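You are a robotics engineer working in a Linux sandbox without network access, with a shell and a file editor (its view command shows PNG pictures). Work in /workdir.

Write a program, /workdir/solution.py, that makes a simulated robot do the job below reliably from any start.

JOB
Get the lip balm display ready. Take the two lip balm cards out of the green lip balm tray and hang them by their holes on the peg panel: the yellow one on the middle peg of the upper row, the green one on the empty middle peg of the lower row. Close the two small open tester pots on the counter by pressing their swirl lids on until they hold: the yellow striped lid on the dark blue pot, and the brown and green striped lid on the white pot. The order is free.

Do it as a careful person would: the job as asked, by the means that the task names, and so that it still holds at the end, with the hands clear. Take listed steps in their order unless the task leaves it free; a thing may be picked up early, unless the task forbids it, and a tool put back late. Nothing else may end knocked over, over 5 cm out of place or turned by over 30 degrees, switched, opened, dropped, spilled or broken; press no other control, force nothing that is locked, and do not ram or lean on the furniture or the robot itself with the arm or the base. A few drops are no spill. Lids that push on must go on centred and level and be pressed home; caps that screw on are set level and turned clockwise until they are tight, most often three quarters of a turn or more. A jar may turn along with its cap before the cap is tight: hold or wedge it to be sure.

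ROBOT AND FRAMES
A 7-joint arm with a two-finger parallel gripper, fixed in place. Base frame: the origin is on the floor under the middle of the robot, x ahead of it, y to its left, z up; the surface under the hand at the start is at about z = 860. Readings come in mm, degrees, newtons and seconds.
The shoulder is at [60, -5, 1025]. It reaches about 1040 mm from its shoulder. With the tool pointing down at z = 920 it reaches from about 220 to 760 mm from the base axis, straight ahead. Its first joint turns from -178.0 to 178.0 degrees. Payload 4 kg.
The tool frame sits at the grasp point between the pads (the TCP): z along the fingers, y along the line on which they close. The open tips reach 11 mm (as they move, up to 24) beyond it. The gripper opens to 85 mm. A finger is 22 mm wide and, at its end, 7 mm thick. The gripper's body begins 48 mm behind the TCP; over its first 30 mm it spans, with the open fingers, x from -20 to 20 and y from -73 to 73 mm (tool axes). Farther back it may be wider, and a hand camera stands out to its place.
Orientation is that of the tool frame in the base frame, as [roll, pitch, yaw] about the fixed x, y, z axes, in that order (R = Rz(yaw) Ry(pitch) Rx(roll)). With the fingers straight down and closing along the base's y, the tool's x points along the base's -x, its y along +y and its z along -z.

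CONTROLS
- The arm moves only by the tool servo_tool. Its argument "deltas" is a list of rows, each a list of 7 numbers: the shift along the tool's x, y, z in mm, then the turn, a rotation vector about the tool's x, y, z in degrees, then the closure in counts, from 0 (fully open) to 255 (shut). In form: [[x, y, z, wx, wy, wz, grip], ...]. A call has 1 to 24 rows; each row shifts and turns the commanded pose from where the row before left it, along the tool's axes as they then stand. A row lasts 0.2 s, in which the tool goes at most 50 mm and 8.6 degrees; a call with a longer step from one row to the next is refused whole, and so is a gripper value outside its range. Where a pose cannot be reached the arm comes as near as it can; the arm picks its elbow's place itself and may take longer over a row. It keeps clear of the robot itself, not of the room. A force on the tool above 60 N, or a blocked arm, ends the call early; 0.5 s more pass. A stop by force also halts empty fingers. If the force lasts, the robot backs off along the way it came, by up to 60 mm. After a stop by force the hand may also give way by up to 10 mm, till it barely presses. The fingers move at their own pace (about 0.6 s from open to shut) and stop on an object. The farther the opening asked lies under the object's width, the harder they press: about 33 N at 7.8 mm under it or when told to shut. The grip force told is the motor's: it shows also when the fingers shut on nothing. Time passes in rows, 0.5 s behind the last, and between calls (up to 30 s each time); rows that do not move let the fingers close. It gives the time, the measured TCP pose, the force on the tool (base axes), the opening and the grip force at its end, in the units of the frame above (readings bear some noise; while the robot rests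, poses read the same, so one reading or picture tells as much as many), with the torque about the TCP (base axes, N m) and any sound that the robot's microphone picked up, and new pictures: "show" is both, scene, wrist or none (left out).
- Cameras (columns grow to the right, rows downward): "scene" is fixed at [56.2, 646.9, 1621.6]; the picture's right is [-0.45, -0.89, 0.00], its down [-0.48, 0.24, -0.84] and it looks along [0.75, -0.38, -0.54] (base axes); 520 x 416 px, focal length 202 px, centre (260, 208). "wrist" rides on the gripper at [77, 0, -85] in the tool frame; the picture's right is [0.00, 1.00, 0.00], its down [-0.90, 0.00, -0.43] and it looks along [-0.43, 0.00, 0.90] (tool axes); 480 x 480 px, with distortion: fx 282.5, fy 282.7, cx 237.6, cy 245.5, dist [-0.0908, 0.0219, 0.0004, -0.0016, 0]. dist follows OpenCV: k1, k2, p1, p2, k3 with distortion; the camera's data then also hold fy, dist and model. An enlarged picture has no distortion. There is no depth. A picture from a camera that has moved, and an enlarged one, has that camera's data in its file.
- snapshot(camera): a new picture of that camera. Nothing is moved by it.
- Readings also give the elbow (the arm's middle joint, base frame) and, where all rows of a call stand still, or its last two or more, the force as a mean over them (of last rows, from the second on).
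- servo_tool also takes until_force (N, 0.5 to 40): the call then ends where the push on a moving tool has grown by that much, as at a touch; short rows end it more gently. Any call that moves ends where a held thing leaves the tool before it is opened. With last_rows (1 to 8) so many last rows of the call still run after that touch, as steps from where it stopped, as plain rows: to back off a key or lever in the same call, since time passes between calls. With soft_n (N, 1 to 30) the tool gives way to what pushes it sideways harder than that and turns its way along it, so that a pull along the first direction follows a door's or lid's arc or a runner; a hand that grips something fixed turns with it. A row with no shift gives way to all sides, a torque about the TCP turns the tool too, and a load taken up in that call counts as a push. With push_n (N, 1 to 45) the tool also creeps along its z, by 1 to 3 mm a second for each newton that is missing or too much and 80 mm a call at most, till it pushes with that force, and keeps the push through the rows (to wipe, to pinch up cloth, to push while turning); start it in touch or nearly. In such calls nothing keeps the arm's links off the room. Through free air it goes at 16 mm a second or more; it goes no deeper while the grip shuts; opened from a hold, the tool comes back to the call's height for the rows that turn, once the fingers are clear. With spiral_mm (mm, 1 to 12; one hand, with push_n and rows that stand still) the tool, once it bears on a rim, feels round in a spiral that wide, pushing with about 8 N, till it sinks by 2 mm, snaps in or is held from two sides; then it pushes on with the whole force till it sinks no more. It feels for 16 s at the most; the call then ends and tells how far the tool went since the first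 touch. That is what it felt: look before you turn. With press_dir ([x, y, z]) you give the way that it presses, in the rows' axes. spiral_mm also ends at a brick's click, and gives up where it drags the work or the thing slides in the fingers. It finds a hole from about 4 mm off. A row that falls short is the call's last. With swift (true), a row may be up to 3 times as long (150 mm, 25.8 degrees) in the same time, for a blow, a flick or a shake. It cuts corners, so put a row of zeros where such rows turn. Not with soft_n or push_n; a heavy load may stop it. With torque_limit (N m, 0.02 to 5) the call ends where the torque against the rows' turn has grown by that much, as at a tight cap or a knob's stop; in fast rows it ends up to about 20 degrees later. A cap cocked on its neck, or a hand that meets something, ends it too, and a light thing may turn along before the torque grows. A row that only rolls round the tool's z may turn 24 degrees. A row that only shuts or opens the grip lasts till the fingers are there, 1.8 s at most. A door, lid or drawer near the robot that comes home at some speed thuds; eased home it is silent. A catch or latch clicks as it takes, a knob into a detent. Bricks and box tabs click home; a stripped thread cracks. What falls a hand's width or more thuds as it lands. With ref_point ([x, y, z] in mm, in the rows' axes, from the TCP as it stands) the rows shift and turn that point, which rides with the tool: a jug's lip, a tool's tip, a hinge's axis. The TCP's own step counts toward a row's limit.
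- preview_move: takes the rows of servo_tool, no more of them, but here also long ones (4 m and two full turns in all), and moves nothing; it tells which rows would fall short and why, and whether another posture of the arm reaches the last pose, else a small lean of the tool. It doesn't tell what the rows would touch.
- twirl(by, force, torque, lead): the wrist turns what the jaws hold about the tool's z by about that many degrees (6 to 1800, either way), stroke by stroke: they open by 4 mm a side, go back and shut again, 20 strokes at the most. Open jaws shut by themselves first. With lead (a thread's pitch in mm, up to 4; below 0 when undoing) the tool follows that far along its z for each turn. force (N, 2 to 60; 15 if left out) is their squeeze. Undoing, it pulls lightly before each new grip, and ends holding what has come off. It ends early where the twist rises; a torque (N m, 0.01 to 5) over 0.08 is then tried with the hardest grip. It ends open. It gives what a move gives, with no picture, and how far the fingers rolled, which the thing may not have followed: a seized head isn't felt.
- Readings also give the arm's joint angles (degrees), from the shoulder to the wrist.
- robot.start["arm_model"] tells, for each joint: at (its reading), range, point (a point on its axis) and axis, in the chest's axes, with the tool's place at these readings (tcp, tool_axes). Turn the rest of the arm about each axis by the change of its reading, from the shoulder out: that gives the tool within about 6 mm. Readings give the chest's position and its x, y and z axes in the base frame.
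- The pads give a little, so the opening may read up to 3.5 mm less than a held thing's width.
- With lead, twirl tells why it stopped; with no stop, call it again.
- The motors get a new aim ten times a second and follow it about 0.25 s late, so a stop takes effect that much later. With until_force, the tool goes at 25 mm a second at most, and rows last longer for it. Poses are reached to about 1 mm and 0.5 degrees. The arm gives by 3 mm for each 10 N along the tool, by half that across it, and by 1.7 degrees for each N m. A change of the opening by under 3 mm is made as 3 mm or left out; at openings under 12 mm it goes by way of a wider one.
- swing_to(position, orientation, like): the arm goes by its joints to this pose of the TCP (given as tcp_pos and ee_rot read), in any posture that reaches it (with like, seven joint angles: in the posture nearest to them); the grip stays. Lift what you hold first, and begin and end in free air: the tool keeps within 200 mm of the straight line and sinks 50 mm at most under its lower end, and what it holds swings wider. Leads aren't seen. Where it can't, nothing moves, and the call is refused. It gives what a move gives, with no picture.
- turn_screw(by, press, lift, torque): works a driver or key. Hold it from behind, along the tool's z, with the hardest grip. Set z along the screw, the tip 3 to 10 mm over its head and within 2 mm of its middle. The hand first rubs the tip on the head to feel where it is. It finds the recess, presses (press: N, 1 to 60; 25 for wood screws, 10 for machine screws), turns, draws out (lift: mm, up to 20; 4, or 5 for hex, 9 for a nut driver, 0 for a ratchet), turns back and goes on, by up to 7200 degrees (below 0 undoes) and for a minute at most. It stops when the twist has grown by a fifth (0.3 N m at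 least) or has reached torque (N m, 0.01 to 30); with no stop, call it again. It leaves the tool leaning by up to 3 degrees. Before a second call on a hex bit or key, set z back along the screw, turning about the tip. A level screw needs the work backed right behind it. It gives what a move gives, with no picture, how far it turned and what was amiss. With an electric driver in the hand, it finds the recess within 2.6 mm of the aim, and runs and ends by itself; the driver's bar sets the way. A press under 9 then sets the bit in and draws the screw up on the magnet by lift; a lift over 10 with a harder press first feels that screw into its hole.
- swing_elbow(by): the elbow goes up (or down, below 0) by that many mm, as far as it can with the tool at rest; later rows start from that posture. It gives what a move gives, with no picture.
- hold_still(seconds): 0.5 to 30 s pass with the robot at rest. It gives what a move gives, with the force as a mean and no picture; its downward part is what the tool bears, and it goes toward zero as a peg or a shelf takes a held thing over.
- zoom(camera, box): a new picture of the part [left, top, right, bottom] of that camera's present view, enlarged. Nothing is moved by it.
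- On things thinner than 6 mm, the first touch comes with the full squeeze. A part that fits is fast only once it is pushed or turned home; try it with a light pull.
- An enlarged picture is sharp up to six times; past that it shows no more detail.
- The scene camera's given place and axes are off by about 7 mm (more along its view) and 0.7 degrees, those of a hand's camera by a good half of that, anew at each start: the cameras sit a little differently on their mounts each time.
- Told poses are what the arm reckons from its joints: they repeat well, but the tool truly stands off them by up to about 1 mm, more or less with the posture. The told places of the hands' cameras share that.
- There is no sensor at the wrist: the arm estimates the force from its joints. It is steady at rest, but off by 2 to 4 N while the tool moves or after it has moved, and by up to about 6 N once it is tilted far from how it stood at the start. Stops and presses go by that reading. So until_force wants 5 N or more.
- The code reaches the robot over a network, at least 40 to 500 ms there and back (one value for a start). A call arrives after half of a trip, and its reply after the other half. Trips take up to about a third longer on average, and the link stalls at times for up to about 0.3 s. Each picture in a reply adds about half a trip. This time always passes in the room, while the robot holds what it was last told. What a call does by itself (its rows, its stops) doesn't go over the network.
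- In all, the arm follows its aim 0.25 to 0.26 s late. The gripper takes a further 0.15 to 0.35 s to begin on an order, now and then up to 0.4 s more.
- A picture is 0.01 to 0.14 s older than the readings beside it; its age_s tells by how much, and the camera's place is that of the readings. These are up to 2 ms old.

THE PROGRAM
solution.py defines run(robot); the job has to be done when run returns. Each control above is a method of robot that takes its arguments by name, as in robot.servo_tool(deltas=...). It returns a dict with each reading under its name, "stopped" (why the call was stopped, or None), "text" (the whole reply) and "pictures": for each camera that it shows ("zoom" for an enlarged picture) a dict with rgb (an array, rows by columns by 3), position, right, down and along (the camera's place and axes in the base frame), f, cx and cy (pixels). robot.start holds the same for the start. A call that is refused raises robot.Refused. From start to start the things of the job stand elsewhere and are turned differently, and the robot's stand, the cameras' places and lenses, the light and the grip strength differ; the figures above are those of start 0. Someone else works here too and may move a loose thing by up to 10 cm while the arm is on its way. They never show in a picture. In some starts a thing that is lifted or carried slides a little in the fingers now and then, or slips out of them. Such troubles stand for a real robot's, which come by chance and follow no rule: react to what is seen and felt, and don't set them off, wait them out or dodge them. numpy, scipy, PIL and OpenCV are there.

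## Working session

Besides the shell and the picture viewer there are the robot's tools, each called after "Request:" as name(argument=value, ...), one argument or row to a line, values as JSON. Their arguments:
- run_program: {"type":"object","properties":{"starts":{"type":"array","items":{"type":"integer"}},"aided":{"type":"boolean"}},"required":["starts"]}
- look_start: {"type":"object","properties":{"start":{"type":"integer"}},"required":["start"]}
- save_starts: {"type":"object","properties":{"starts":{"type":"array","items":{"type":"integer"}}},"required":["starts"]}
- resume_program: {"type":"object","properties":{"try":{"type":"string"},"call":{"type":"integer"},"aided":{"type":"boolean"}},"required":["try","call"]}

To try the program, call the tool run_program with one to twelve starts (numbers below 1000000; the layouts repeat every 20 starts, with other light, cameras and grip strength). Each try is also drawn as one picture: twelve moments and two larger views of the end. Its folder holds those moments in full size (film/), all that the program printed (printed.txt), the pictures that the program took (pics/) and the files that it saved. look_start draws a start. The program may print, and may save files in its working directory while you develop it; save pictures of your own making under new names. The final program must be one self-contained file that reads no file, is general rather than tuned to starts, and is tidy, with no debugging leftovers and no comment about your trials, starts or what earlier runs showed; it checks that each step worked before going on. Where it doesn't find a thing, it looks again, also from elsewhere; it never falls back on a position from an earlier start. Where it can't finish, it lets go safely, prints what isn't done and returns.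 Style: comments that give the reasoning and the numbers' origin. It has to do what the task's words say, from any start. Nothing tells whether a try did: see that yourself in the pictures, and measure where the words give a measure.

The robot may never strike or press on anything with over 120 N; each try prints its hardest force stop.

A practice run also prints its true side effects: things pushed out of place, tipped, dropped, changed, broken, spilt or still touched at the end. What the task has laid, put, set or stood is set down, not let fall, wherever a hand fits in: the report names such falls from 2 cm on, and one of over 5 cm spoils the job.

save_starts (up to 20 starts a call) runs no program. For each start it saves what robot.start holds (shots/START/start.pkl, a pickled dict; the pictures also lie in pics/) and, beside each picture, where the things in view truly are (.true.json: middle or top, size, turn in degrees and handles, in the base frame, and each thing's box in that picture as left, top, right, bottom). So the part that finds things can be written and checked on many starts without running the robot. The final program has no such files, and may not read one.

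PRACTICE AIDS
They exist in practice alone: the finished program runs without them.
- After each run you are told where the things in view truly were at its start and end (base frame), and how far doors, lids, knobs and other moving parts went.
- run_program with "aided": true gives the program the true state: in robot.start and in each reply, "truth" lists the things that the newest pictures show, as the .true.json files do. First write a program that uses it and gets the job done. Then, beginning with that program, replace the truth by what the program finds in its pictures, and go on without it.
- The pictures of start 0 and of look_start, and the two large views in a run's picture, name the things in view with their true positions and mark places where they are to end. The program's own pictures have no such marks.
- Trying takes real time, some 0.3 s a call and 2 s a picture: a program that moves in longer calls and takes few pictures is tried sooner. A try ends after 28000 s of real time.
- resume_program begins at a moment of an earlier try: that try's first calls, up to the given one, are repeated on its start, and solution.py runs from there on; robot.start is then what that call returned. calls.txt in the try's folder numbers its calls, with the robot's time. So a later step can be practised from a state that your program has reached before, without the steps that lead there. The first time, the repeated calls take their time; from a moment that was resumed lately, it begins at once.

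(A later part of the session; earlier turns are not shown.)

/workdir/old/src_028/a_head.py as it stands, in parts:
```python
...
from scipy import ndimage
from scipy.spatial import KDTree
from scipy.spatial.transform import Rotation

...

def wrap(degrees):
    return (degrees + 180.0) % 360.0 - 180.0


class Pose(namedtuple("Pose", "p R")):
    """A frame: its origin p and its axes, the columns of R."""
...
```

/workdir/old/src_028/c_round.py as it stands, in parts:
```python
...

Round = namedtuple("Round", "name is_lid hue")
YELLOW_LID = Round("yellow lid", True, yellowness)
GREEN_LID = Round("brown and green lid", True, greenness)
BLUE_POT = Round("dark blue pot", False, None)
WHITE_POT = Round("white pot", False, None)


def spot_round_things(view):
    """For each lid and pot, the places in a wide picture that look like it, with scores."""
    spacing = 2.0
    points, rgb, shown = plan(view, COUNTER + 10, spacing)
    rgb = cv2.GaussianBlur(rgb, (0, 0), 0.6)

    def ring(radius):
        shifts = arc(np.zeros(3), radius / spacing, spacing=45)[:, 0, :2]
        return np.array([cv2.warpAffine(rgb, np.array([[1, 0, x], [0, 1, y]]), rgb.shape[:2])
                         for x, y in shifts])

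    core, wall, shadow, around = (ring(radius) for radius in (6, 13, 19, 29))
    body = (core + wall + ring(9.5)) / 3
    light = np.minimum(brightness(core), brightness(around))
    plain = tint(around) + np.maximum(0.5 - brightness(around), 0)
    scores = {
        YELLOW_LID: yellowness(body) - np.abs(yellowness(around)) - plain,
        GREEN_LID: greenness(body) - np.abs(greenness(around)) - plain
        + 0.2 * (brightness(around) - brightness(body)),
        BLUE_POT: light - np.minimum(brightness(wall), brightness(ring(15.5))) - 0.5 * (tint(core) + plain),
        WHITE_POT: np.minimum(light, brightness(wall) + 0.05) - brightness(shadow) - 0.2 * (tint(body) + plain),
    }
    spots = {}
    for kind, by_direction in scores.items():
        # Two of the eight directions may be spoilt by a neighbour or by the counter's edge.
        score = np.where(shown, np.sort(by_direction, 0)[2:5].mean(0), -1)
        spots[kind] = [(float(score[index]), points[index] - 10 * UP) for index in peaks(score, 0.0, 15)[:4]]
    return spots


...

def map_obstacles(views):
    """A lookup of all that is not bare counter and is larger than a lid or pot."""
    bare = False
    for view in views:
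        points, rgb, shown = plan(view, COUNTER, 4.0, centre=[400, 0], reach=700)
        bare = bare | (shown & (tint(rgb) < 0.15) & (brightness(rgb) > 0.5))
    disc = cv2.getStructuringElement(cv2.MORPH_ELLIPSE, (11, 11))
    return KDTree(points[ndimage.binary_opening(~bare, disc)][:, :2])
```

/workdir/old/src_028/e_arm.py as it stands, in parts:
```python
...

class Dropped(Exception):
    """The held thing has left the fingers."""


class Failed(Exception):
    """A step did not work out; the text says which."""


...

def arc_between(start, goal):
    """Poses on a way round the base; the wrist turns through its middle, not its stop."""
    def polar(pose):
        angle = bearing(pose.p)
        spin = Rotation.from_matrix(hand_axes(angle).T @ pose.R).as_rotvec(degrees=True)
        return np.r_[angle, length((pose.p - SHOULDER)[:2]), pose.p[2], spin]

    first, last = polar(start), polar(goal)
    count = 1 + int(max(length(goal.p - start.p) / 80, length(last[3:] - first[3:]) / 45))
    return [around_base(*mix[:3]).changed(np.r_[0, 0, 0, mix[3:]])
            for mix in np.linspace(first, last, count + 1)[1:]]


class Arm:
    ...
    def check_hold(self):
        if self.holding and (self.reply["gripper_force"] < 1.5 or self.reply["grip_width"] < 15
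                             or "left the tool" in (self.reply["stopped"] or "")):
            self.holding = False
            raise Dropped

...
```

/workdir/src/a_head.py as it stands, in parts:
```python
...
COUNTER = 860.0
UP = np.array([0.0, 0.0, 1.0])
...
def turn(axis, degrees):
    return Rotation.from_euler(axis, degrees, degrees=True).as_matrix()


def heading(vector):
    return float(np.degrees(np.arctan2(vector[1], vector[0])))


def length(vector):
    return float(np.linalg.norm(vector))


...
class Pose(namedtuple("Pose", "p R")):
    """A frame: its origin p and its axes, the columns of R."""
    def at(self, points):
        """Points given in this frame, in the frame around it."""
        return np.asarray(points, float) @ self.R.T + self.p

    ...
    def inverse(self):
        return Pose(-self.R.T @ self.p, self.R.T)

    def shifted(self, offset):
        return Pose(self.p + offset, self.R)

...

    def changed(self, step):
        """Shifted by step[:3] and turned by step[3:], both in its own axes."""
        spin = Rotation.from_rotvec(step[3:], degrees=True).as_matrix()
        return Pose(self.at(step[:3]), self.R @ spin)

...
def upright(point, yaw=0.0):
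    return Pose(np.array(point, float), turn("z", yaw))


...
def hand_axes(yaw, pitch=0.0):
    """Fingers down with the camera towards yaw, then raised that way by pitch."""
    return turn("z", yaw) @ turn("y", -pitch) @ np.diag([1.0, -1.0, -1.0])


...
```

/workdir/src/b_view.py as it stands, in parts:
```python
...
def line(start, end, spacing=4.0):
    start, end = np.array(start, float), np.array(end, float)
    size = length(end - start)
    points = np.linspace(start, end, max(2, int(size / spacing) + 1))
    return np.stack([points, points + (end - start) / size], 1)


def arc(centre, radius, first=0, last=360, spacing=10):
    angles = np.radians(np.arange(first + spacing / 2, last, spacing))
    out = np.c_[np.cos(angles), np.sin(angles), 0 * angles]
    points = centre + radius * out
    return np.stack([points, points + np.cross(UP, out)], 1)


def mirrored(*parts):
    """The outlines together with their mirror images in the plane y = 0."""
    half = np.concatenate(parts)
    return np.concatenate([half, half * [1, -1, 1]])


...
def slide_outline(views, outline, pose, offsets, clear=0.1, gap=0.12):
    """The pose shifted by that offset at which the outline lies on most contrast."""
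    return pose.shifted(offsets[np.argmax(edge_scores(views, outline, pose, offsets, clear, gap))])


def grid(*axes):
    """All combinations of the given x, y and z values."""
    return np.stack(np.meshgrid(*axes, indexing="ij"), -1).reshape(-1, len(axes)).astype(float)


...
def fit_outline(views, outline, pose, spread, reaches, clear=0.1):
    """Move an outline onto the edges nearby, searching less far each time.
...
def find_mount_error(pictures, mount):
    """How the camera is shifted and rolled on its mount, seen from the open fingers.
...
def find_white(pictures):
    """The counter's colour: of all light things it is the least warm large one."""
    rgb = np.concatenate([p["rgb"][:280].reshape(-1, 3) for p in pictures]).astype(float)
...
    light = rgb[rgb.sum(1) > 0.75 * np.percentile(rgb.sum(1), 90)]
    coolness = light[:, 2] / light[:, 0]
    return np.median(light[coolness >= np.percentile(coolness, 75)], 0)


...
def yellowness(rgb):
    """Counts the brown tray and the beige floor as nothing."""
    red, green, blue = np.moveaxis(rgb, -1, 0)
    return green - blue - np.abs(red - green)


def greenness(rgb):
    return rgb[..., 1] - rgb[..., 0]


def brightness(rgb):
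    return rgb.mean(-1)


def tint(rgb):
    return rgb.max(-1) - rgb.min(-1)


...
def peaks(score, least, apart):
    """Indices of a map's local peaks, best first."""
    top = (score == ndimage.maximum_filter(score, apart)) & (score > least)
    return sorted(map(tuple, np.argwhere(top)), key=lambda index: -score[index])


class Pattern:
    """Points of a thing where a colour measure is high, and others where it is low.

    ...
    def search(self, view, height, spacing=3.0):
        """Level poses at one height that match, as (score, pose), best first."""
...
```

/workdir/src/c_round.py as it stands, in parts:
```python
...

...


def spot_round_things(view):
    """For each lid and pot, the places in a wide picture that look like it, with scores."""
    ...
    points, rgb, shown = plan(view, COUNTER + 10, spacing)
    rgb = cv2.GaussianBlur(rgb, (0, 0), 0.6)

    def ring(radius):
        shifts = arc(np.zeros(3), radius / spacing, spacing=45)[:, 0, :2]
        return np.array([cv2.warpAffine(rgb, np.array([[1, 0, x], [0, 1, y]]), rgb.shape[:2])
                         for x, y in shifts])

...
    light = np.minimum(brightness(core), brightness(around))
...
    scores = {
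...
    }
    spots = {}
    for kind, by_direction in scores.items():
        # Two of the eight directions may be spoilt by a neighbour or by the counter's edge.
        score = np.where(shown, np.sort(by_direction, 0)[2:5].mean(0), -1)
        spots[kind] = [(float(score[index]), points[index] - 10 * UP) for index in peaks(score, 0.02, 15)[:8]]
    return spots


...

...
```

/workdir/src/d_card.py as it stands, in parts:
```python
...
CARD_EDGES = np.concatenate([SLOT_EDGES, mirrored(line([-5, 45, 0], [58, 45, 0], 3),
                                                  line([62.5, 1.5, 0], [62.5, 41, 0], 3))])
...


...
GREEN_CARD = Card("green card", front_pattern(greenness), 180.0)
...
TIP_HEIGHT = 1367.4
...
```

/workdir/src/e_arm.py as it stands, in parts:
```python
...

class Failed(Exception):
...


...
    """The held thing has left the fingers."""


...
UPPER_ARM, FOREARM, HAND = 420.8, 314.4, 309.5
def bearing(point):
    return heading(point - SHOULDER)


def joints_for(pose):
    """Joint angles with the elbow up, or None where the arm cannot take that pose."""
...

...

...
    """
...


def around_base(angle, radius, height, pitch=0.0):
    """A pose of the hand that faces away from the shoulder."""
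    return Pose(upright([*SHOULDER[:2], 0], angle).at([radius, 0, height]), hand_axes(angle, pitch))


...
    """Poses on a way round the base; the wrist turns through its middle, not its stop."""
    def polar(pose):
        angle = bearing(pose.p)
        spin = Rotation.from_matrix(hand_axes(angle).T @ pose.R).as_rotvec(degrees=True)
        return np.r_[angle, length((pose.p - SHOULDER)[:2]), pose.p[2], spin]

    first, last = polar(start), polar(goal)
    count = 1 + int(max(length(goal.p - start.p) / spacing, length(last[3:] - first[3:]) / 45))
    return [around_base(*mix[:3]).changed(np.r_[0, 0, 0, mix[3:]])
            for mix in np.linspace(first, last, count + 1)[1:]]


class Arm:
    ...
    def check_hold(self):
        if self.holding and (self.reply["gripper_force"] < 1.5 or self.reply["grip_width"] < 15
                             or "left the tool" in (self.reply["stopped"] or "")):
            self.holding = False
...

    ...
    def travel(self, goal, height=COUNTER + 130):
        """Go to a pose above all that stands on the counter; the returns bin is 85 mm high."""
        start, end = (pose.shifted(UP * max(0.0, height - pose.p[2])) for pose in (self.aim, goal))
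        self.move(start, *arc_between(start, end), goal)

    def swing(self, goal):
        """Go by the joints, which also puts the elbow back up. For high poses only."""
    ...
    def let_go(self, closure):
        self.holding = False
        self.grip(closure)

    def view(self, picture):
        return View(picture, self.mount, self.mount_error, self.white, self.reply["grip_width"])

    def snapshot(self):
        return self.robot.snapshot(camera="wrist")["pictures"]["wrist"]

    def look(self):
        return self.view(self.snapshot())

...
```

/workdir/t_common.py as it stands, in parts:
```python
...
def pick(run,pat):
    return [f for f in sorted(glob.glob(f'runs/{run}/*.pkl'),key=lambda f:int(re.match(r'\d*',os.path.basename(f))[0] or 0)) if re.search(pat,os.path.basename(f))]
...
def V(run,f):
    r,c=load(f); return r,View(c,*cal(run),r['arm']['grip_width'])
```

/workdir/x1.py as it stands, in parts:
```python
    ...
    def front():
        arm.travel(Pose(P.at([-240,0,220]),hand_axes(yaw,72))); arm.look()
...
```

View /workdir/v/a.png

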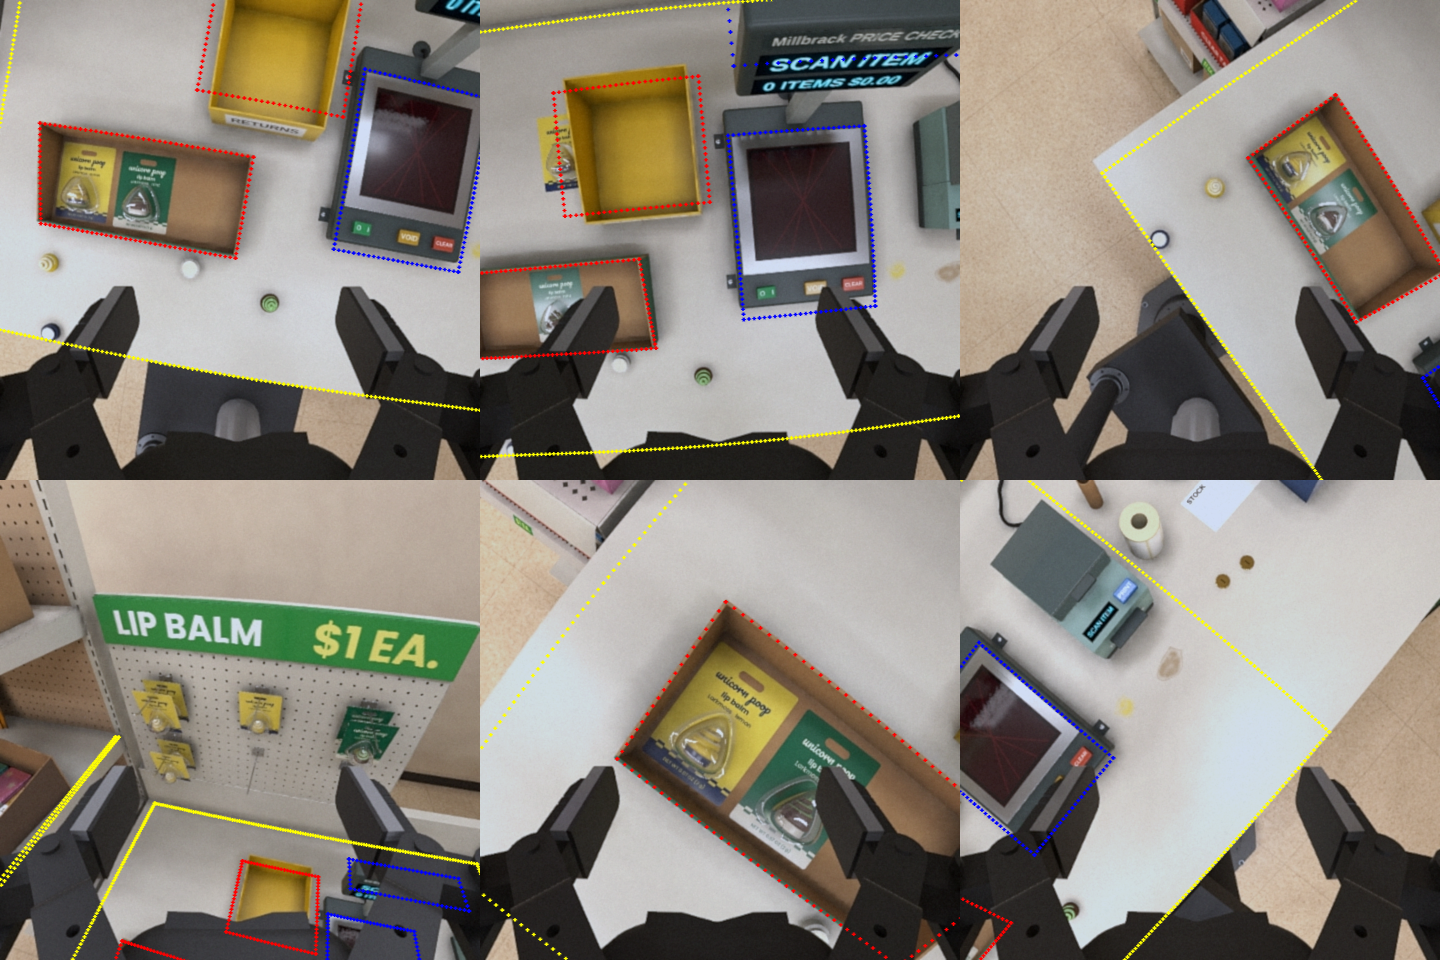

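```bash
cd /workdir && mkdir -p old && cp -r src old/src_028 && python3 - <<'E'
p='src/a_head.py'; s=open(p).read()
s=s.replace('''def wrap(degrees):
    return (degrees + 180.0) % 360.0 - 180.0


''','')
s=s.replace('''    def changed(self, step):''','''    def backed(self, distance):
        return self.shifted(-distance * self.R[:, 2])

    def changed(self, step):''')
s=s.replace("from scipy.spatial import KDTree\n","")
open(p,'w').write(s)

p='src/b_view.py'; s=open(p).read()
s=s.replace('''    light = rgb[rgb.sum(1) > 0.75''','''    # Overexposed pixels have lost their colour.
    rgb = rgb[rgb.max(1) < 250]
    light = rgb[rgb.sum(1) > 0.75''')
s=s.replace('''-score[index])



class Pattern''','''-score[index])


class Pattern''')
open(p,'w').write(s)

p='src/c_round.py'; s=open(p).read()
s=s[:s.index('\n\ndef map_obstacles')]
s=s.replace('''Round = namedtuple("Round", "name is_lid hue")
YELLOW_LID = Round("yellow lid", True, yellowness)
GREEN_LID = Round("brown and green lid", True, greenness)
BLUE_POT = Round("dark blue pot", False, None)
WHITE_POT = Round("white pot", False, None)
''','''Round = namedtuple("Round", "name is_lid")
YELLOW_LID = Round("yellow lid", True)
GREEN_LID = Round("brown and green lid", True)
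BLUE_POT = Round("dark blue pot", False)
WHITE_POT = Round("white pot", False)
''')
a=s.index('    core, wall, shadow, around ='); b=s.index('    spots = {}')
s=s[:a]+'''    # They stand on bare counter, whose shade varies; colours count relative to it.
    ground = np.median(ring(29), 0) + 0.01
    core, band, wall, rim, shadow, around = (ring(radius) / ground for radius in (6, 9.5, 13, 15.5, 19, 29))
    body = (core + band + wall) / 3
    light = np.minimum(brightness(core), brightness(around))
    spoilt = (tint(around) + np.maximum(0.6 - brightness(around), 0)
              + 2 * np.maximum(tint(ground) - 0.12, 0) + 2 * np.maximum(0.5 - brightness(ground), 0))
    scores = {
        YELLOW_LID: yellowness(body) - spoilt,
        GREEN_LID: np.maximum(greenness(body), 0) + 0.2 * (1 - brightness(body)) - spoilt
        - 0.3 * np.abs(brightness(core) - brightness(band)),
        BLUE_POT: light - np.minimum(brightness(wall), brightness(rim)) - tint(core) - spoilt,
        WHITE_POT: np.minimum(light, brightness(wall) + 0.05) - brightness(shadow) - 0.2 * (tint(body) + spoilt),
    }
'''+s[b:]
s=s.replace('peaks(score, 0.0, 15)[:4]]','peaks(score, 0.02, 15)[:8]]')
s+='''

# A lid that has fallen over rests on its swirl, its axis 130 degrees from upright and
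# the middle of its underside 19.7 mm high. That pose's frame has x towards the lid's tip.
TIPPED = Pose(np.array([0, 0, 19.7]), turn("y", 130))
TIPPED_LID = Pattern(
    lambda rgb: tint(rgb) + np.maximum(0.55 - brightness(rgb), 0), 0.25,
    TIPPED.at(np.concatenate([arc([0, 0, height], radius, spacing=spacing)[:, 0] for height, radius, spacing in
                              ((0.5, 7, 45), (2.3, 15, 10), (8, 12.5, 20), (14, 8.5, 30), (20, 4.5, 45))])),
    TIPPED.at(arc([0, 0, 2.3], 19, 60, 300)[:, 0]))
'''
open(p,'w').write(s)

p='src/d_card.py'; s=open(p).read()
s=s.replace('''                                                  line([62.5, 1.5, 0], [62.5, 41, 0], 3))])
''','''                                                  line([62.5, 1.5, 0], [62.5, 41, 0], 3))])
# The fingers hide the foot of a held card.
WHOLE_CARD = np.concatenate([CARD_EDGES, mirrored(line([-58, 45, 0], [-9, 45, 0], 4),
                                                  line([-62.5, 2, 0], [-62.5, 41, 0], 4))])
''')
open(p,'w').write(s)

p='src/e_arm.py'; s=open(p).read()
s=s.replace('''class Dropped(Exception):
    """The held thing has left the fingers."""


class Failed(Exception):
    """A step did not work out; the text says which."""
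''','''class Failed(Exception):
    """A step did not work out; the text says why."""


class Slipped(Failed):
    """The held thing has left the fingers."""
''')
s=s.replace("raise Dropped",'raise Slipped("it slipped out of the fingers")')
s=s.replace("def arc_between(start, goal):","def arc_between(start, goal, spacing=80):").replace("length(goal.p - start.p) / 80,","length(goal.p - start.p) / spacing,")
s=s.replace('''def around_base(''','''def hand_boxes(opening):
    """Boxes around the hand, as lowest and highest corners in the tool's axes.

    From the tips back: pads, finger backs, links, knuckles, wrist and camera. Each box
    runs on behind the wrist, so that they also hold the way in.
    """
    half, tips = opening / 2, np.interp(opening, [32, 52, 85], [23.5, 20.5, 11])
    high = np.array([[11, half + 8, tips], [14, half + 16, tips - 22], [20, half + 30, tips - 42],
                     [20, 60 + 0.15 * opening, -48], [45, 45, -78], [100, 35, -70]])
    low = np.c_[-high[:, :2], np.full(len(high), -HAND)]
    low[-1, 0] = 0
    return low, high


def around_base(''')
open(p,'w').write(s)
E
cat > src/f_station.py <<'E'


# ---------------------------------------------------------------- the work place

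def block(x, y, z, spacing=20):
    """Points that fill a box, given by its three ranges."""
    return grid(*(np.linspace(low, high, 1 + int(np.ceil((high - low) / spacing))) for low, high in (x, y, z)))


def rim(depth, width, front, back):
    """The upper edge of an open box, with the heights of its front and back walls."""
    x, y = depth / 2, width / 2
    return mirrored(line([-x, 3, front], [-x, y, front], 6), line([-x, y, front], [x, y, back], 6),
                    line([x, 3, back], [x, y, back], 6))


# Measured from pictures, in the panel's frame brought down to the counter: the price checker,
# its display, the shelves at the counter's left end, the pegs with their cards, the back wall.
FURNITURE = np.concatenate([
    block((-372, -60), (-447, -228), (30, 50)), block((-125, -50), (-450, -230), (180, 320)),
    block((-330, 136), (395, 395), (0, 700)), block((-15, -15), (-280, 280), (195, 520)),
    block((-15, 136), (-280, 280), (195, 195)), block((136, 136), (-350, 395), (0, 195))])
TRAY_RIM, BIN_RIM = rim(150, 320, 25, 60), rim(200, 170, 85, 85)


class Station:
    """What is known of the counter and the things on it, and the looking that tells it."""

    def __init__(self, arm):
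        self.arm = arm
        pictures = []
        arm.let_go(0)
        for angle in (-35, 10, 55):
            arm.swing(around_base(angle, 385, 1220, 22))
            pictures.append(arm.snapshot())
        arm.mount_error, arm.white = find_mount_error(pictures, arm.mount), find_white(pictures)
        self.views, self.surveys = [arm.view(picture) for picture in pictures], 0
        self.panel = self.find_panel()
        self.counter = self.panel.shifted((COUNTER - TIP_HEIGHT) * UP)
        self.find_walls()
        self.places = {kind: place for kind in (YELLOW_LID, GREEN_LID, BLUE_POT, WHITE_POT)
                       for place in self.spots(kind, self.views)[:1]}

    def find_panel(self):
        """Look over the top of the panel, first in the direction of the cards."""
        spots = [spot for view in self.views for spot in GREEN_CARD.front.search(view, COUNTER + 4)]
        ahead = bearing(max(spots, key=lambda spot: spot[0])[1].p) - 15 if spots else 0.0
        for aside in (0, -25, 25, -50):
            self.arm.swing(around_base(ahead + aside, 500, 1600, 76))
            panel, score = find_panel(self.arm.look())
            if score > 0.6:
                self.arm.travel(panel * Pose(np.array([-240.0, 0, 220]), hand_axes(0, 72)))
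                panel, score = find_panel(self.arm.look())
                if score > 0.85:
                    return panel
        raise Failed("the peg panel was not found")

    def find_walls(self):
        """Add the walls of the tray and of the returns bin to the furniture."""
        self.solids = self.counter.at(FURNITURE)
        for edges, offsets in ((TRAY_RIM, block((-480, -120), (-30, 220), (0, 0), 6)),
                               (BIN_RIM, block((-250, 40), (-170, 50), (0, 0), 6))):
            pose = slide_outline(self.views, edges[::3], self.counter, offsets @ self.counter.R.T, 0.4, 4.0)
            pose, support = fit_outline(self.views, edges, pose, [5, 5, 0, 0, 0, 3], (8, 4), 0.1)
            print(" walls", pose.p, heading(pose.R[:, 0]), support)
            walls = [pose.at(edges[:, 0] * [1, 1, share]) for share in (1, 0.7, 0.4)]
            self.solids = np.concatenate([self.solids, *walls])

    # -- room

    def within(self, place):
        """Whether a place is on the counter, left of the price checker or in front of it."""
        x, y, _ = self.counter.inverse().at(place)
        return -635 < x < 136 and y < 365 and y > (-500 if x < -380 else -225)

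    def obstacles(self, but=()):
        rounds = [place + arc([0, 0, height], 16, spacing=45)[:, 0] for kind, place in self.places.items()
                  if kind not in but for height in ((13, 37) if kind.is_lid else (13,))]
        return np.concatenate([self.solids, *rounds])

    def clearance(self, pose, opening, but=()):
        """How much room the hand has at a pose: under 0 where it collides or cannot get."""
        if joints_for(pose) is None:
            return -np.inf
        low, high = hand_boxes(opening)
        points = pose.inverse().at(self.obstacles(but))[:, None]
        lowest = np.minimum(low * pose.R[2], high * pose.R[2]).sum(1) + pose.p[2] - COUNTER
        return min(np.maximum(low - points, points - high).max(-1).min(), lowest[1:].min())

    def free_places(self, near, radius, but=()):
        """Places with that much bare counter around them, the nearest first."""
        places = self.counter.at(block((radius - 615, -100), (-400, 350 - radius), (0, 0), 40))
        obstacles = self.obstacles(but)
        obstacles = obstacles[obstacles[:, 2] < COUNTER + 100, :2]
        free = [place for place in places if np.linalg.norm(obstacles - place[:2], axis=1).min() > radius]
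        return sorted(free, key=lambda place: length(place - near))

    # -- looking

    def look_at(self, place, offset=(0, 0, 260)):
        """A picture of a place from an offset (outwards, left, up), or from as near as is safe."""
        camera = upright(np.r_[place[:2], COUNTER], bearing(place)).at(offset)
        inwards = self.counter.at([-400, 40, offset[2]]) - camera
        for share in np.arange(0, 1, 0.08):
            eye = upright(camera + share * inwards, bearing(camera + share * inwards))
            ahead, _, up = eye.inverse().at(place)
            # The camera looks 25 degrees farther down than the fingers point.
            for pitch in np.degrees(np.arctan2(ahead, -up)) + np.array([28, 13, 0, 40]):
                axes = hand_axes(bearing(eye.p), pitch)
                pose = Pose(eye.p - axes @ self.arm.mount.p, axes)
                if self.clearance(pose, 85) > 20:
                    self.arm.travel(pose)
                    return self.arm.look()
        raise Failed("there was no room to look for it")

    def survey(self):
        """New pictures of the whole work place, each time from elsewhere."""
        self.surveys += 1
        offset = (0, (0, 80, -80)[self.surveys % 3], 340)
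        self.arm.let_go(0)
        self.views = [self.look_at(self.counter.at([x, y, 0]), offset)
                      for x, y in ((-100, -60), (-100, 180), (-480, 170), (-480, -170))]

    def spots(self, kind, views):
        """Places that look like a lid or pot of that kind, the likeliest first."""
        found = [spot for view in views for spot in spot_round_things(view)[kind] if self.within(spot[1])]
        return [place for _, place in sorted(found, key=lambda spot: -spot[0])]
E
cat > t12.py <<'E'
exec(open('t_common.py').read())
import time
N={YELLOW_LID:'lemon swirl lid',GREEN_LID:'mint swirl lid',BLUE_POT:'lemon lip balm tester',WHITE_POT:'mint lip balm tester'}
for run in sorted(map(os.path.basename,glob.glob('runs/02[78]_*')+glob.glob('runs/020_*'))):
    rv=[V(run,f) for f in pick(run,'survey')[:3]]; T={t['name']:t for r,v in rv for t in r['truth'] if not(t['name'].endswith('lip balm') and t['centre'][2]>1000)}
    pg=T['upper middle peg']; st=Station.__new__(Station); st.views=[v for r,v in rv]
    st.counter=upright([*pg['top'][:2],COUNTER],pg['yaw']+90)*upright([-68,0,0])
    out=[]; S=[spot_round_things(v) for v in st.views]
    for k,n in N.items():
        c=[(s,length((p-T[n]['centre'])[:2])<15) for sp in S for s,p in sp[k] if st.within(p)]
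        out.append('%.2f/%.2f'%(max([s for s,ok in c if ok],default=0),max([s for s,ok in c if not ok],default=0)))
    import io,contextlib; b=io.StringIO(); t=time.time()
    with contextlib.redirect_stdout(b): st.find_walls()
    w=[[float(x) for x in re.findall(r'-?\d+\.?\d*(?:e-?\d+)?',l)] for l in b.getvalue().splitlines()]
    print(run[:3],run[9:],*out,[(round(length(np.array(a[:2])-T[n]['centre'][:2]),1),round(a[4],1)) for a,n in zip(w,('lip balm tray','returns bin'))],round(time.time()-t,1))
E
python3 t12.py
```

```text
020 20 0.21/0.31 0.16/0.17 0.58/0.10 0.08/0.04 [(3.5, 0.6), (14.3, 0.6)] 0.0Traceback (most recent call last):
  File "/workdir/t12.py", line 15, in <module>
    print(run[:3],run[9:],*out,[(round(length(np.array(a[:2])-T[n]['centre'][:2]),1),round(a[4],1)) for a,n in zip(w,('lip balm tray','returns bin'))],round(time.time()-t,1))
                                                              ~^^^
KeyError: 'returns bin'
```

```bash
cd /workdir && ls && wc -l src/* && cat src/a_head.py src/b_view.py
```

```text
aided.py
dev.py
dev_tail.py
e1.py
e2.py
e3.py
exp_common.py
kin.py
lib0.py
mont.py
old
pics
runs
shots
show.py
solution.py
src
st.py
start0
summ.py
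t1.py
t10.py
t11.py
t12.py
t2.py
t3.py
t4.py
t5.py
t6.py
t7.py
t8.py
t9.py
t_common.py
v
x1.py
x2.py
x3.py
x4.py
x5.py
   75 src/a_head.py
  284 src/b_view.py
   86 src/c_round.py
   86 src/d_card.py
  163 src/e_arm.py
  127 src/f_station.py
  436 src/g_job.py
 1257 total
import warnings
from collections import namedtuple

import cv2
import numpy as np
from scipy import ndimage
from scipy.spatial.transform import Rotation

COUNTER = 860.0
UP = np.array([0.0, 0.0, 1.0])


# ---------------------------------------------------------------- geometry

def turn(axis, degrees):
    return Rotation.from_euler(axis, degrees, degrees=True).as_matrix()


def heading(vector):
    return float(np.degrees(np.arctan2(vector[1], vector[0])))


def length(vector):
    return float(np.linalg.norm(vector))


def angle_between(first, second):
    return float(np.degrees(np.arctan2(length(np.cross(first, second)), first @ second)))


class Pose(namedtuple("Pose", "p R")):
    """A frame: its origin p and its axes, the columns of R."""

    def at(self, points):
        """Points given in this frame, in the frame around it."""
        return np.asarray(points, float) @ self.R.T + self.p

    def __mul__(self, inner):
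        return Pose(self.at(inner.p), self.R @ inner.R)

    def inverse(self):
        return Pose(-self.R.T @ self.p, self.R.T)

    def shifted(self, offset):
        return Pose(self.p + offset, self.R)

    def backed(self, distance):
        return self.shifted(-distance * self.R[:, 2])

    def changed(self, step):
        """Shifted by step[:3] and turned by step[3:], both in its own axes."""
        spin = Rotation.from_rotvec(step[3:], degrees=True).as_matrix()
        return Pose(self.at(step[:3]), self.R @ spin)

    def step_to(self, other):
        spin = Rotation.from_matrix(self.R.T @ other.R).as_rotvec(degrees=True)
        return np.r_[self.R.T @ (other.p - self.p), spin]


def upright(point, yaw=0.0):
    return Pose(np.array(point, float), turn("z", yaw))


ORIGIN = upright([0, 0, 0])


def hand_axes(yaw, pitch=0.0):
    """Fingers down with the camera towards yaw, then raised that way by pitch."""
    return turn("z", yaw) @ turn("y", -pitch) @ np.diag([1.0, -1.0, -1.0])


def tool_pose(reply):
    axes = Rotation.from_euler("xyz", reply["ee_rot"], degrees=True).as_matrix()
    return Pose(np.array(reply["tcp_pos"], float), axes)


# ---------------------------------------------------------------- pictures

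class View:
    """A wrist picture with its camera. Colours are relative to the counter's."""

    def __init__(self, picture, mount=ORIGIN, mount_error=ORIGIN, white=200.0, opening=np.inf):
        self.opening = opening
        self.rgb = (picture["rgb"] / white).astype(np.float32)
        axes = np.column_stack([picture["right"], picture["down"], picture["along"]])
        told = Pose(np.array(picture["position"], float), axes)
        self.tool = told * mount.inverse()
        self.camera = told * mount_error
        self.focal = np.array([picture["f"], picture.get("fy", picture["f"])])
        self.centre = np.array([picture["cx"], picture["cy"]])
        self.dist = np.array(picture.get("dist", np.zeros(5)), float)

    def local(self, points):
        return (np.asarray(points, float) - self.camera.p) @ self.camera.R

    def pixels(self, points):
        local = self.local(points)
        depth = np.maximum(local[..., 2], 1.0)
        # Far outside the picture the lens polynomial means nothing.
        x, y = np.clip(local[..., 0] / depth, -2, 2), np.clip(local[..., 1] / depth, -2, 2)
        k1, k2, p1, p2, k3 = self.dist
        r2 = x * x + y * y
        gain = 1 + r2 * (k1 + r2 * (k2 + r2 * k3))
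        bent = np.stack([x * gain + 2 * p1 * x * y + p2 * (r2 + 2 * x * x),
                         y * gain + 2 * p2 * x * y + p1 * (r2 + 2 * y * y)], -1)
        return bent * self.focal + self.centre

    def rays(self, pixels):
        matrix = np.array([[self.focal[0], 0, self.centre[0]],
                           [0, self.focal[1], self.centre[1]], [0, 0, 1]])
        flat = cv2.undistortPoints(np.array(pixels, float).reshape(-1, 1, 2), matrix, self.dist)
        return np.c_[flat[:, 0], np.ones(len(flat))] @ self.camera.R.T

    def shows(self, points):
        """Which points lie in the picture and are not hidden by the gripper."""
        x, y, z = np.moveaxis(self.local(points), -1, 0)
        pixels = self.pixels(points)
        inside = np.all((pixels > 2) & (pixels < np.array(self.rgb.shape[1::-1]) - 3), -1) & (z > 1)
        # The finger tips, 115 to 130 mm from the lens, rise the higher in the picture
        # the more they are shut; the palm fills its bottom.
        above = y < np.interp(self.opening, [30, 60, 85], [0.08, 0.11, 0.17]) * z
        between = (np.abs(x) < self.opening / 2 / 130 * z) & (y < 0.55 * z)
        return inside & (above | between)

    def colours(self, points):
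        return sample(self.rgb, self.pixels(points))


def sample(image, pixels):
    """An image's values at any array of pixel places."""
    count = pixels.size // 2
    rows = np.resize(pixels.astype(np.float32), (count // 1024 + 1, 1024, 2))
    values = cv2.remap(image, rows, None, cv2.INTER_LINEAR, borderMode=cv2.BORDER_REPLICATE)
    return values.reshape(-1, *image.shape[2:])[:count].reshape(pixels.shape[:-1] + image.shape[2:])


# An outline is an array of points on a thing's edges, each with a second point
# 1 mm farther along the edge.

def line(start, end, spacing=4.0):
    start, end = np.array(start, float), np.array(end, float)
    size = length(end - start)
    points = np.linspace(start, end, max(2, int(size / spacing) + 1))
    return np.stack([points, points + (end - start) / size], 1)


def arc(centre, radius, first=0, last=360, spacing=10):
    angles = np.radians(np.arange(first + spacing / 2, last, spacing))
    out = np.c_[np.cos(angles), np.sin(angles), 0 * angles]
    points = centre + radius * out
    return np.stack([points, points + np.cross(UP, out)], 1)


def mirrored(*parts):
    """The outlines together with their mirror images in the plane y = 0."""
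    half = np.concatenate(parts)
    return np.concatenate([half, half * [1, -1, 1]])


def across(view, edges):
    """Where edges lie in a picture, their normals there, and pixels per mm."""
    pixels = view.pixels(edges)
    along = pixels[:, 1] - pixels[:, 0]
    along /= np.linalg.norm(along, axis=1, keepdims=True) + 1e-9
    scale = view.focal[0] / np.maximum(view.local(edges[:, 0])[:, 2], 1.0)
    return pixels[:, 0], along[:, ::-1] * [1, -1], scale


def contrast(view, pixels, normals, scale, gap=0.12):
    """The colour step between gap mm on either side of edges, over about 1 mm along them."""
    along = normals[..., ::-1] * [1, -1] * np.maximum(0.4 * scale, 1.0)[..., None]
    gap = normals * np.maximum(gap * scale, 1.0)[..., None]
    step = sum(sample(view.rgb, pixels + k * along + gap) - sample(view.rgb, pixels + k * along - gap)
               for k in (-1, 0, 1))
    return np.linalg.norm(step, axis=-1) / 3


def edge_scores(views, outline, pose, offsets, clear, gap):
    """How much contrast an outline lies on at each of these offsets."""
    edges = pose.at(outline)
    score = np.zeros(len(offsets))
    for view in views:
        shown = edges[view.shows(edges[:, 0])]
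        if len(shown):
            _, normals, scale = across(view, shown)
            steps = contrast(view, view.pixels(shown[:, 0] + offsets[:, None]), normals, scale, gap)
            score += np.tanh(steps / clear).sum(1)
    return score


def slide_outline(views, outline, pose, offsets, clear=0.1, gap=0.12):
    """The pose shifted by that offset at which the outline lies on most contrast."""
    return pose.shifted(offsets[np.argmax(edge_scores(views, outline, pose, offsets, clear, gap))])


def grid(*axes):
    """All combinations of the given x, y and z values."""
    return np.stack(np.meshgrid(*axes, indexing="ij"), -1).reshape(-1, len(axes)).astype(float)


def span(reach, spacing):
    count = int(round(reach / spacing))
    return np.arange(-count, count + 1) * spacing


def fit_outline(views, outline, pose, spread, reaches, clear=0.1):
    """Move an outline onto the edges nearby, searching less far each time.

    spread tells how far the pose may be off in each of its six freedoms (0 holds
    one fixed), clear the contrast of a good edge. Returns the pose and the share
    of the outline in view that ends on an edge.
    """
    spread = np.array(spread, float)
    free, step, support = spread > 0, np.zeros(6), 0.0
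    for reach in reaches:
        found = []
        for view in views:
            edges = pose.changed(step).at(outline)
            shown = view.shows(edges[:, 0])
            if shown.sum() < 4:
                continue
            pixels, normals, scale = across(view, edges[shown])
            reach_px = np.maximum(reach * scale, 2.0)
            shifts = np.linspace(-1, 1, 41)[:, None] * reach_px
            steps = contrast(view, pixels + shifts[..., None] * normals, normals, scale)
            best = np.argmax(steps * (1 - 0.5 * (shifts / reach_px) ** 2), 0)
            peak = steps[best, np.arange(len(best))]
            # The middle of the peak's upper part is steadier than its top.
            near = np.abs(np.arange(41)[:, None] - best) <= 10
            mass = np.maximum(steps - 0.6 * peak, 0) * near + 1e-9
            shift = (mass * shifts).sum(0) / mass.sum(0)
            found.append((view, outline[shown, 0], pixels + shift[:, None] * normals,
                          normals / reach_px[:, None], np.minimum(peak / clear, 1.0)))
        if not found:
            return pose, 0.0
        weights = np.concatenate([item[-1] for item in found])

        def misses(step):
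            moved = pose.changed(step)
            return np.concatenate([((view.pixels(moved.at(points)) - hits) * normals).sum(1)
                                   for view, points, hits, normals, _ in found])

        for _ in range(4):
            miss = misses(step)
            slopes = np.column_stack([(misses(step + 0.01 * unit) - miss) / 0.01 for unit in np.eye(6)[free]])
            trust = weights / (0.25 ** 2 + miss ** 2)
            normal = slopes.T @ (slopes * trust[:, None]) + np.diag(spread[free] ** -2)
            step[free] -= np.linalg.solve(normal, slopes.T @ (trust * miss) + step[free] / spread[free] ** 2)
        support = float(np.mean((np.abs(misses(step)) < 0.35) & (weights > 0.5)))
    return pose.changed(step), support


# The open fingers as the wrist camera sees them: the end of each pad with its
# rounded corner, and its lower edge (tool axes).
FINGERS = mirrored(line([10.0, 43.5, 9.5], [10.0, 48.0, 9.5], 0.5),
                   line([7.0, 42.5, 11.0], [-5.0, 42.5, 11.0], 1.5),
                   line([-11.0, 42.5, 2.0], [-11.0, 42.5, -14.0], 2.0))


def find_mount_error(pictures, mount):
    """How the camera is shifted and rolled on its mount, seen from the open fingers.

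    The fingers are the same in all pictures, so keeping each pixel's brightest
    value leaves them dark on a light ground.
    """
    view = View(dict(pictures[0], rgb=np.max([p["rgb"] for p in pictures], 0)), mount)
    fingers = mount.inverse().at(FINGERS)
    offsets = grid(span(9, 0.6), span(9, 0.6), span(15, 1.5)) @ view.camera.R.T
    pose = slide_outline([view], fingers, view.camera, offsets, 0.5)
    pose, support = fit_outline([view], fingers, pose, [3, 3, 3, 0, 0, 1], (1.5, 1.0, 0.8), 0.15)
    return pose.inverse() * view.camera if support > 0.5 else ORIGIN


def find_white(pictures):
    """The counter's colour: of all light things it is the least warm large one."""
    rgb = np.concatenate([p["rgb"][:280].reshape(-1, 3) for p in pictures]).astype(float)
    # Overexposed pixels have lost their colour.
    rgb = rgb[rgb.max(1) < 250]
    light = rgb[rgb.sum(1) > 0.75 * np.percentile(rgb.sum(1), 90)]
    coolness = light[:, 2] / light[:, 0]
    return np.median(light[coolness >= np.percentile(coolness, 75)], 0)


# Glare adds grey, so colours are told apart by differences, not by ratios.

def yellowness(rgb):
    """Counts the brown tray and the beige floor as nothing."""
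    red, green, blue = np.moveaxis(rgb, -1, 0)
    return green - blue - np.abs(red - green)


def greenness(rgb):
    return rgb[..., 1] - rgb[..., 0]


def brightness(rgb):
    return rgb.mean(-1)


def tint(rgb):
    return rgb.max(-1) - rgb.min(-1)


def plan(view, height, spacing, centre=None, reach=450):
    """A picture redrawn as a level map: its points, their colours, which are in view."""
    if centre is None:
        ray = view.rays([[view.centre[0], 0.7 * view.centre[1]]])[0]
        centre = view.camera.p + ray * (height - view.camera.p[2]) / min(ray[2], -0.3)
    steps = span(reach, spacing)
    points = grid(centre[0] + steps, centre[1] + steps, [height]).reshape(len(steps), len(steps), 3)
    return points, view.colours(points), view.shows(points)


def peaks(score, least, apart):
    """Indices of a map's local peaks, best first."""
    top = (score == ndimage.maximum_filter(score, apart)) & (score > least)
    return sorted(map(tuple, np.argwhere(top)), key=lambda index: -score[index])


class Pattern:
    """Points of a thing where a colour measure is high, and others where it is low.

    The measure is cut off at full, so that a match scores 1 at best in any light.
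    """

    def __init__(self, measure, full, high, low):
        self.measure = lambda rgb: np.clip(measure(rgb) / full, 0, 1) - 0.5
        self.points = np.concatenate([high, low])
        self.weights = np.r_[np.full(len(high), 1 / len(high)), np.full(len(low), -1 / len(low))]

    def search(self, view, height, spacing=3.0):
        """Level poses at one height that match, as (score, pose), best first."""
        points, rgb, shown = plan(view, height, spacing)
        values = (self.measure(rgb) * shown).astype(np.float32)
        half = int(np.abs(self.points).max() * 1.5 / spacing)
        yaws, scores = np.arange(0, 360, 10), []
        for yaw in yaws:
            cells = np.rint(upright(np.zeros(3), yaw).at(self.points) / spacing).astype(int) + half
            kernel = np.zeros((2 * half + 1, 2 * half + 1), np.float32)
            np.add.at(kernel, (cells[:, 0], cells[:, 1]), self.weights)
            scores.append(cv2.filter2D(values, -1, kernel, borderType=cv2.BORDER_CONSTANT))
        score, best = np.max(scores, 0), np.argmax(scores, 0)
        return [(float(score[index]), upright(points[index], yaws[best[index]]))
                for index in peaks(score, 0.2, 15)]

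    def match(self, views, pose, spread, rounds=12, count=400):
        """The best pose near a given one and its score, by ever narrower random trials."""
        chance = np.random.default_rng(0)
        maps = [cv2.GaussianBlur(self.measure(view.rgb).astype(np.float32), (0, 0), 1.0) for view in views]
        steps = chance.normal(size=(4 * count, 6)) * spread
        for _ in range(rounds):
            spins = Rotation.from_rotvec(steps[:, 3:], degrees=True).as_matrix()
            points = pose.at(self.points @ spins.transpose(0, 2, 1) + steps[:, None, :3])
            scores = np.mean([(sample(values, view.pixels(points)) * view.shows(points)) @ self.weights
                              for view, values in zip(views, maps)], 0)
            best = steps[np.argsort(-scores)[:count // 10]]
            mixes = chance.integers(len(best), size=(3, count))
            steps = np.r_[best, best[mixes[0] // 2] + 0.6 * (best[mixes[1]] - best[mixes[2]])]
        return pose.changed(best[0]), float(scores.max())
```

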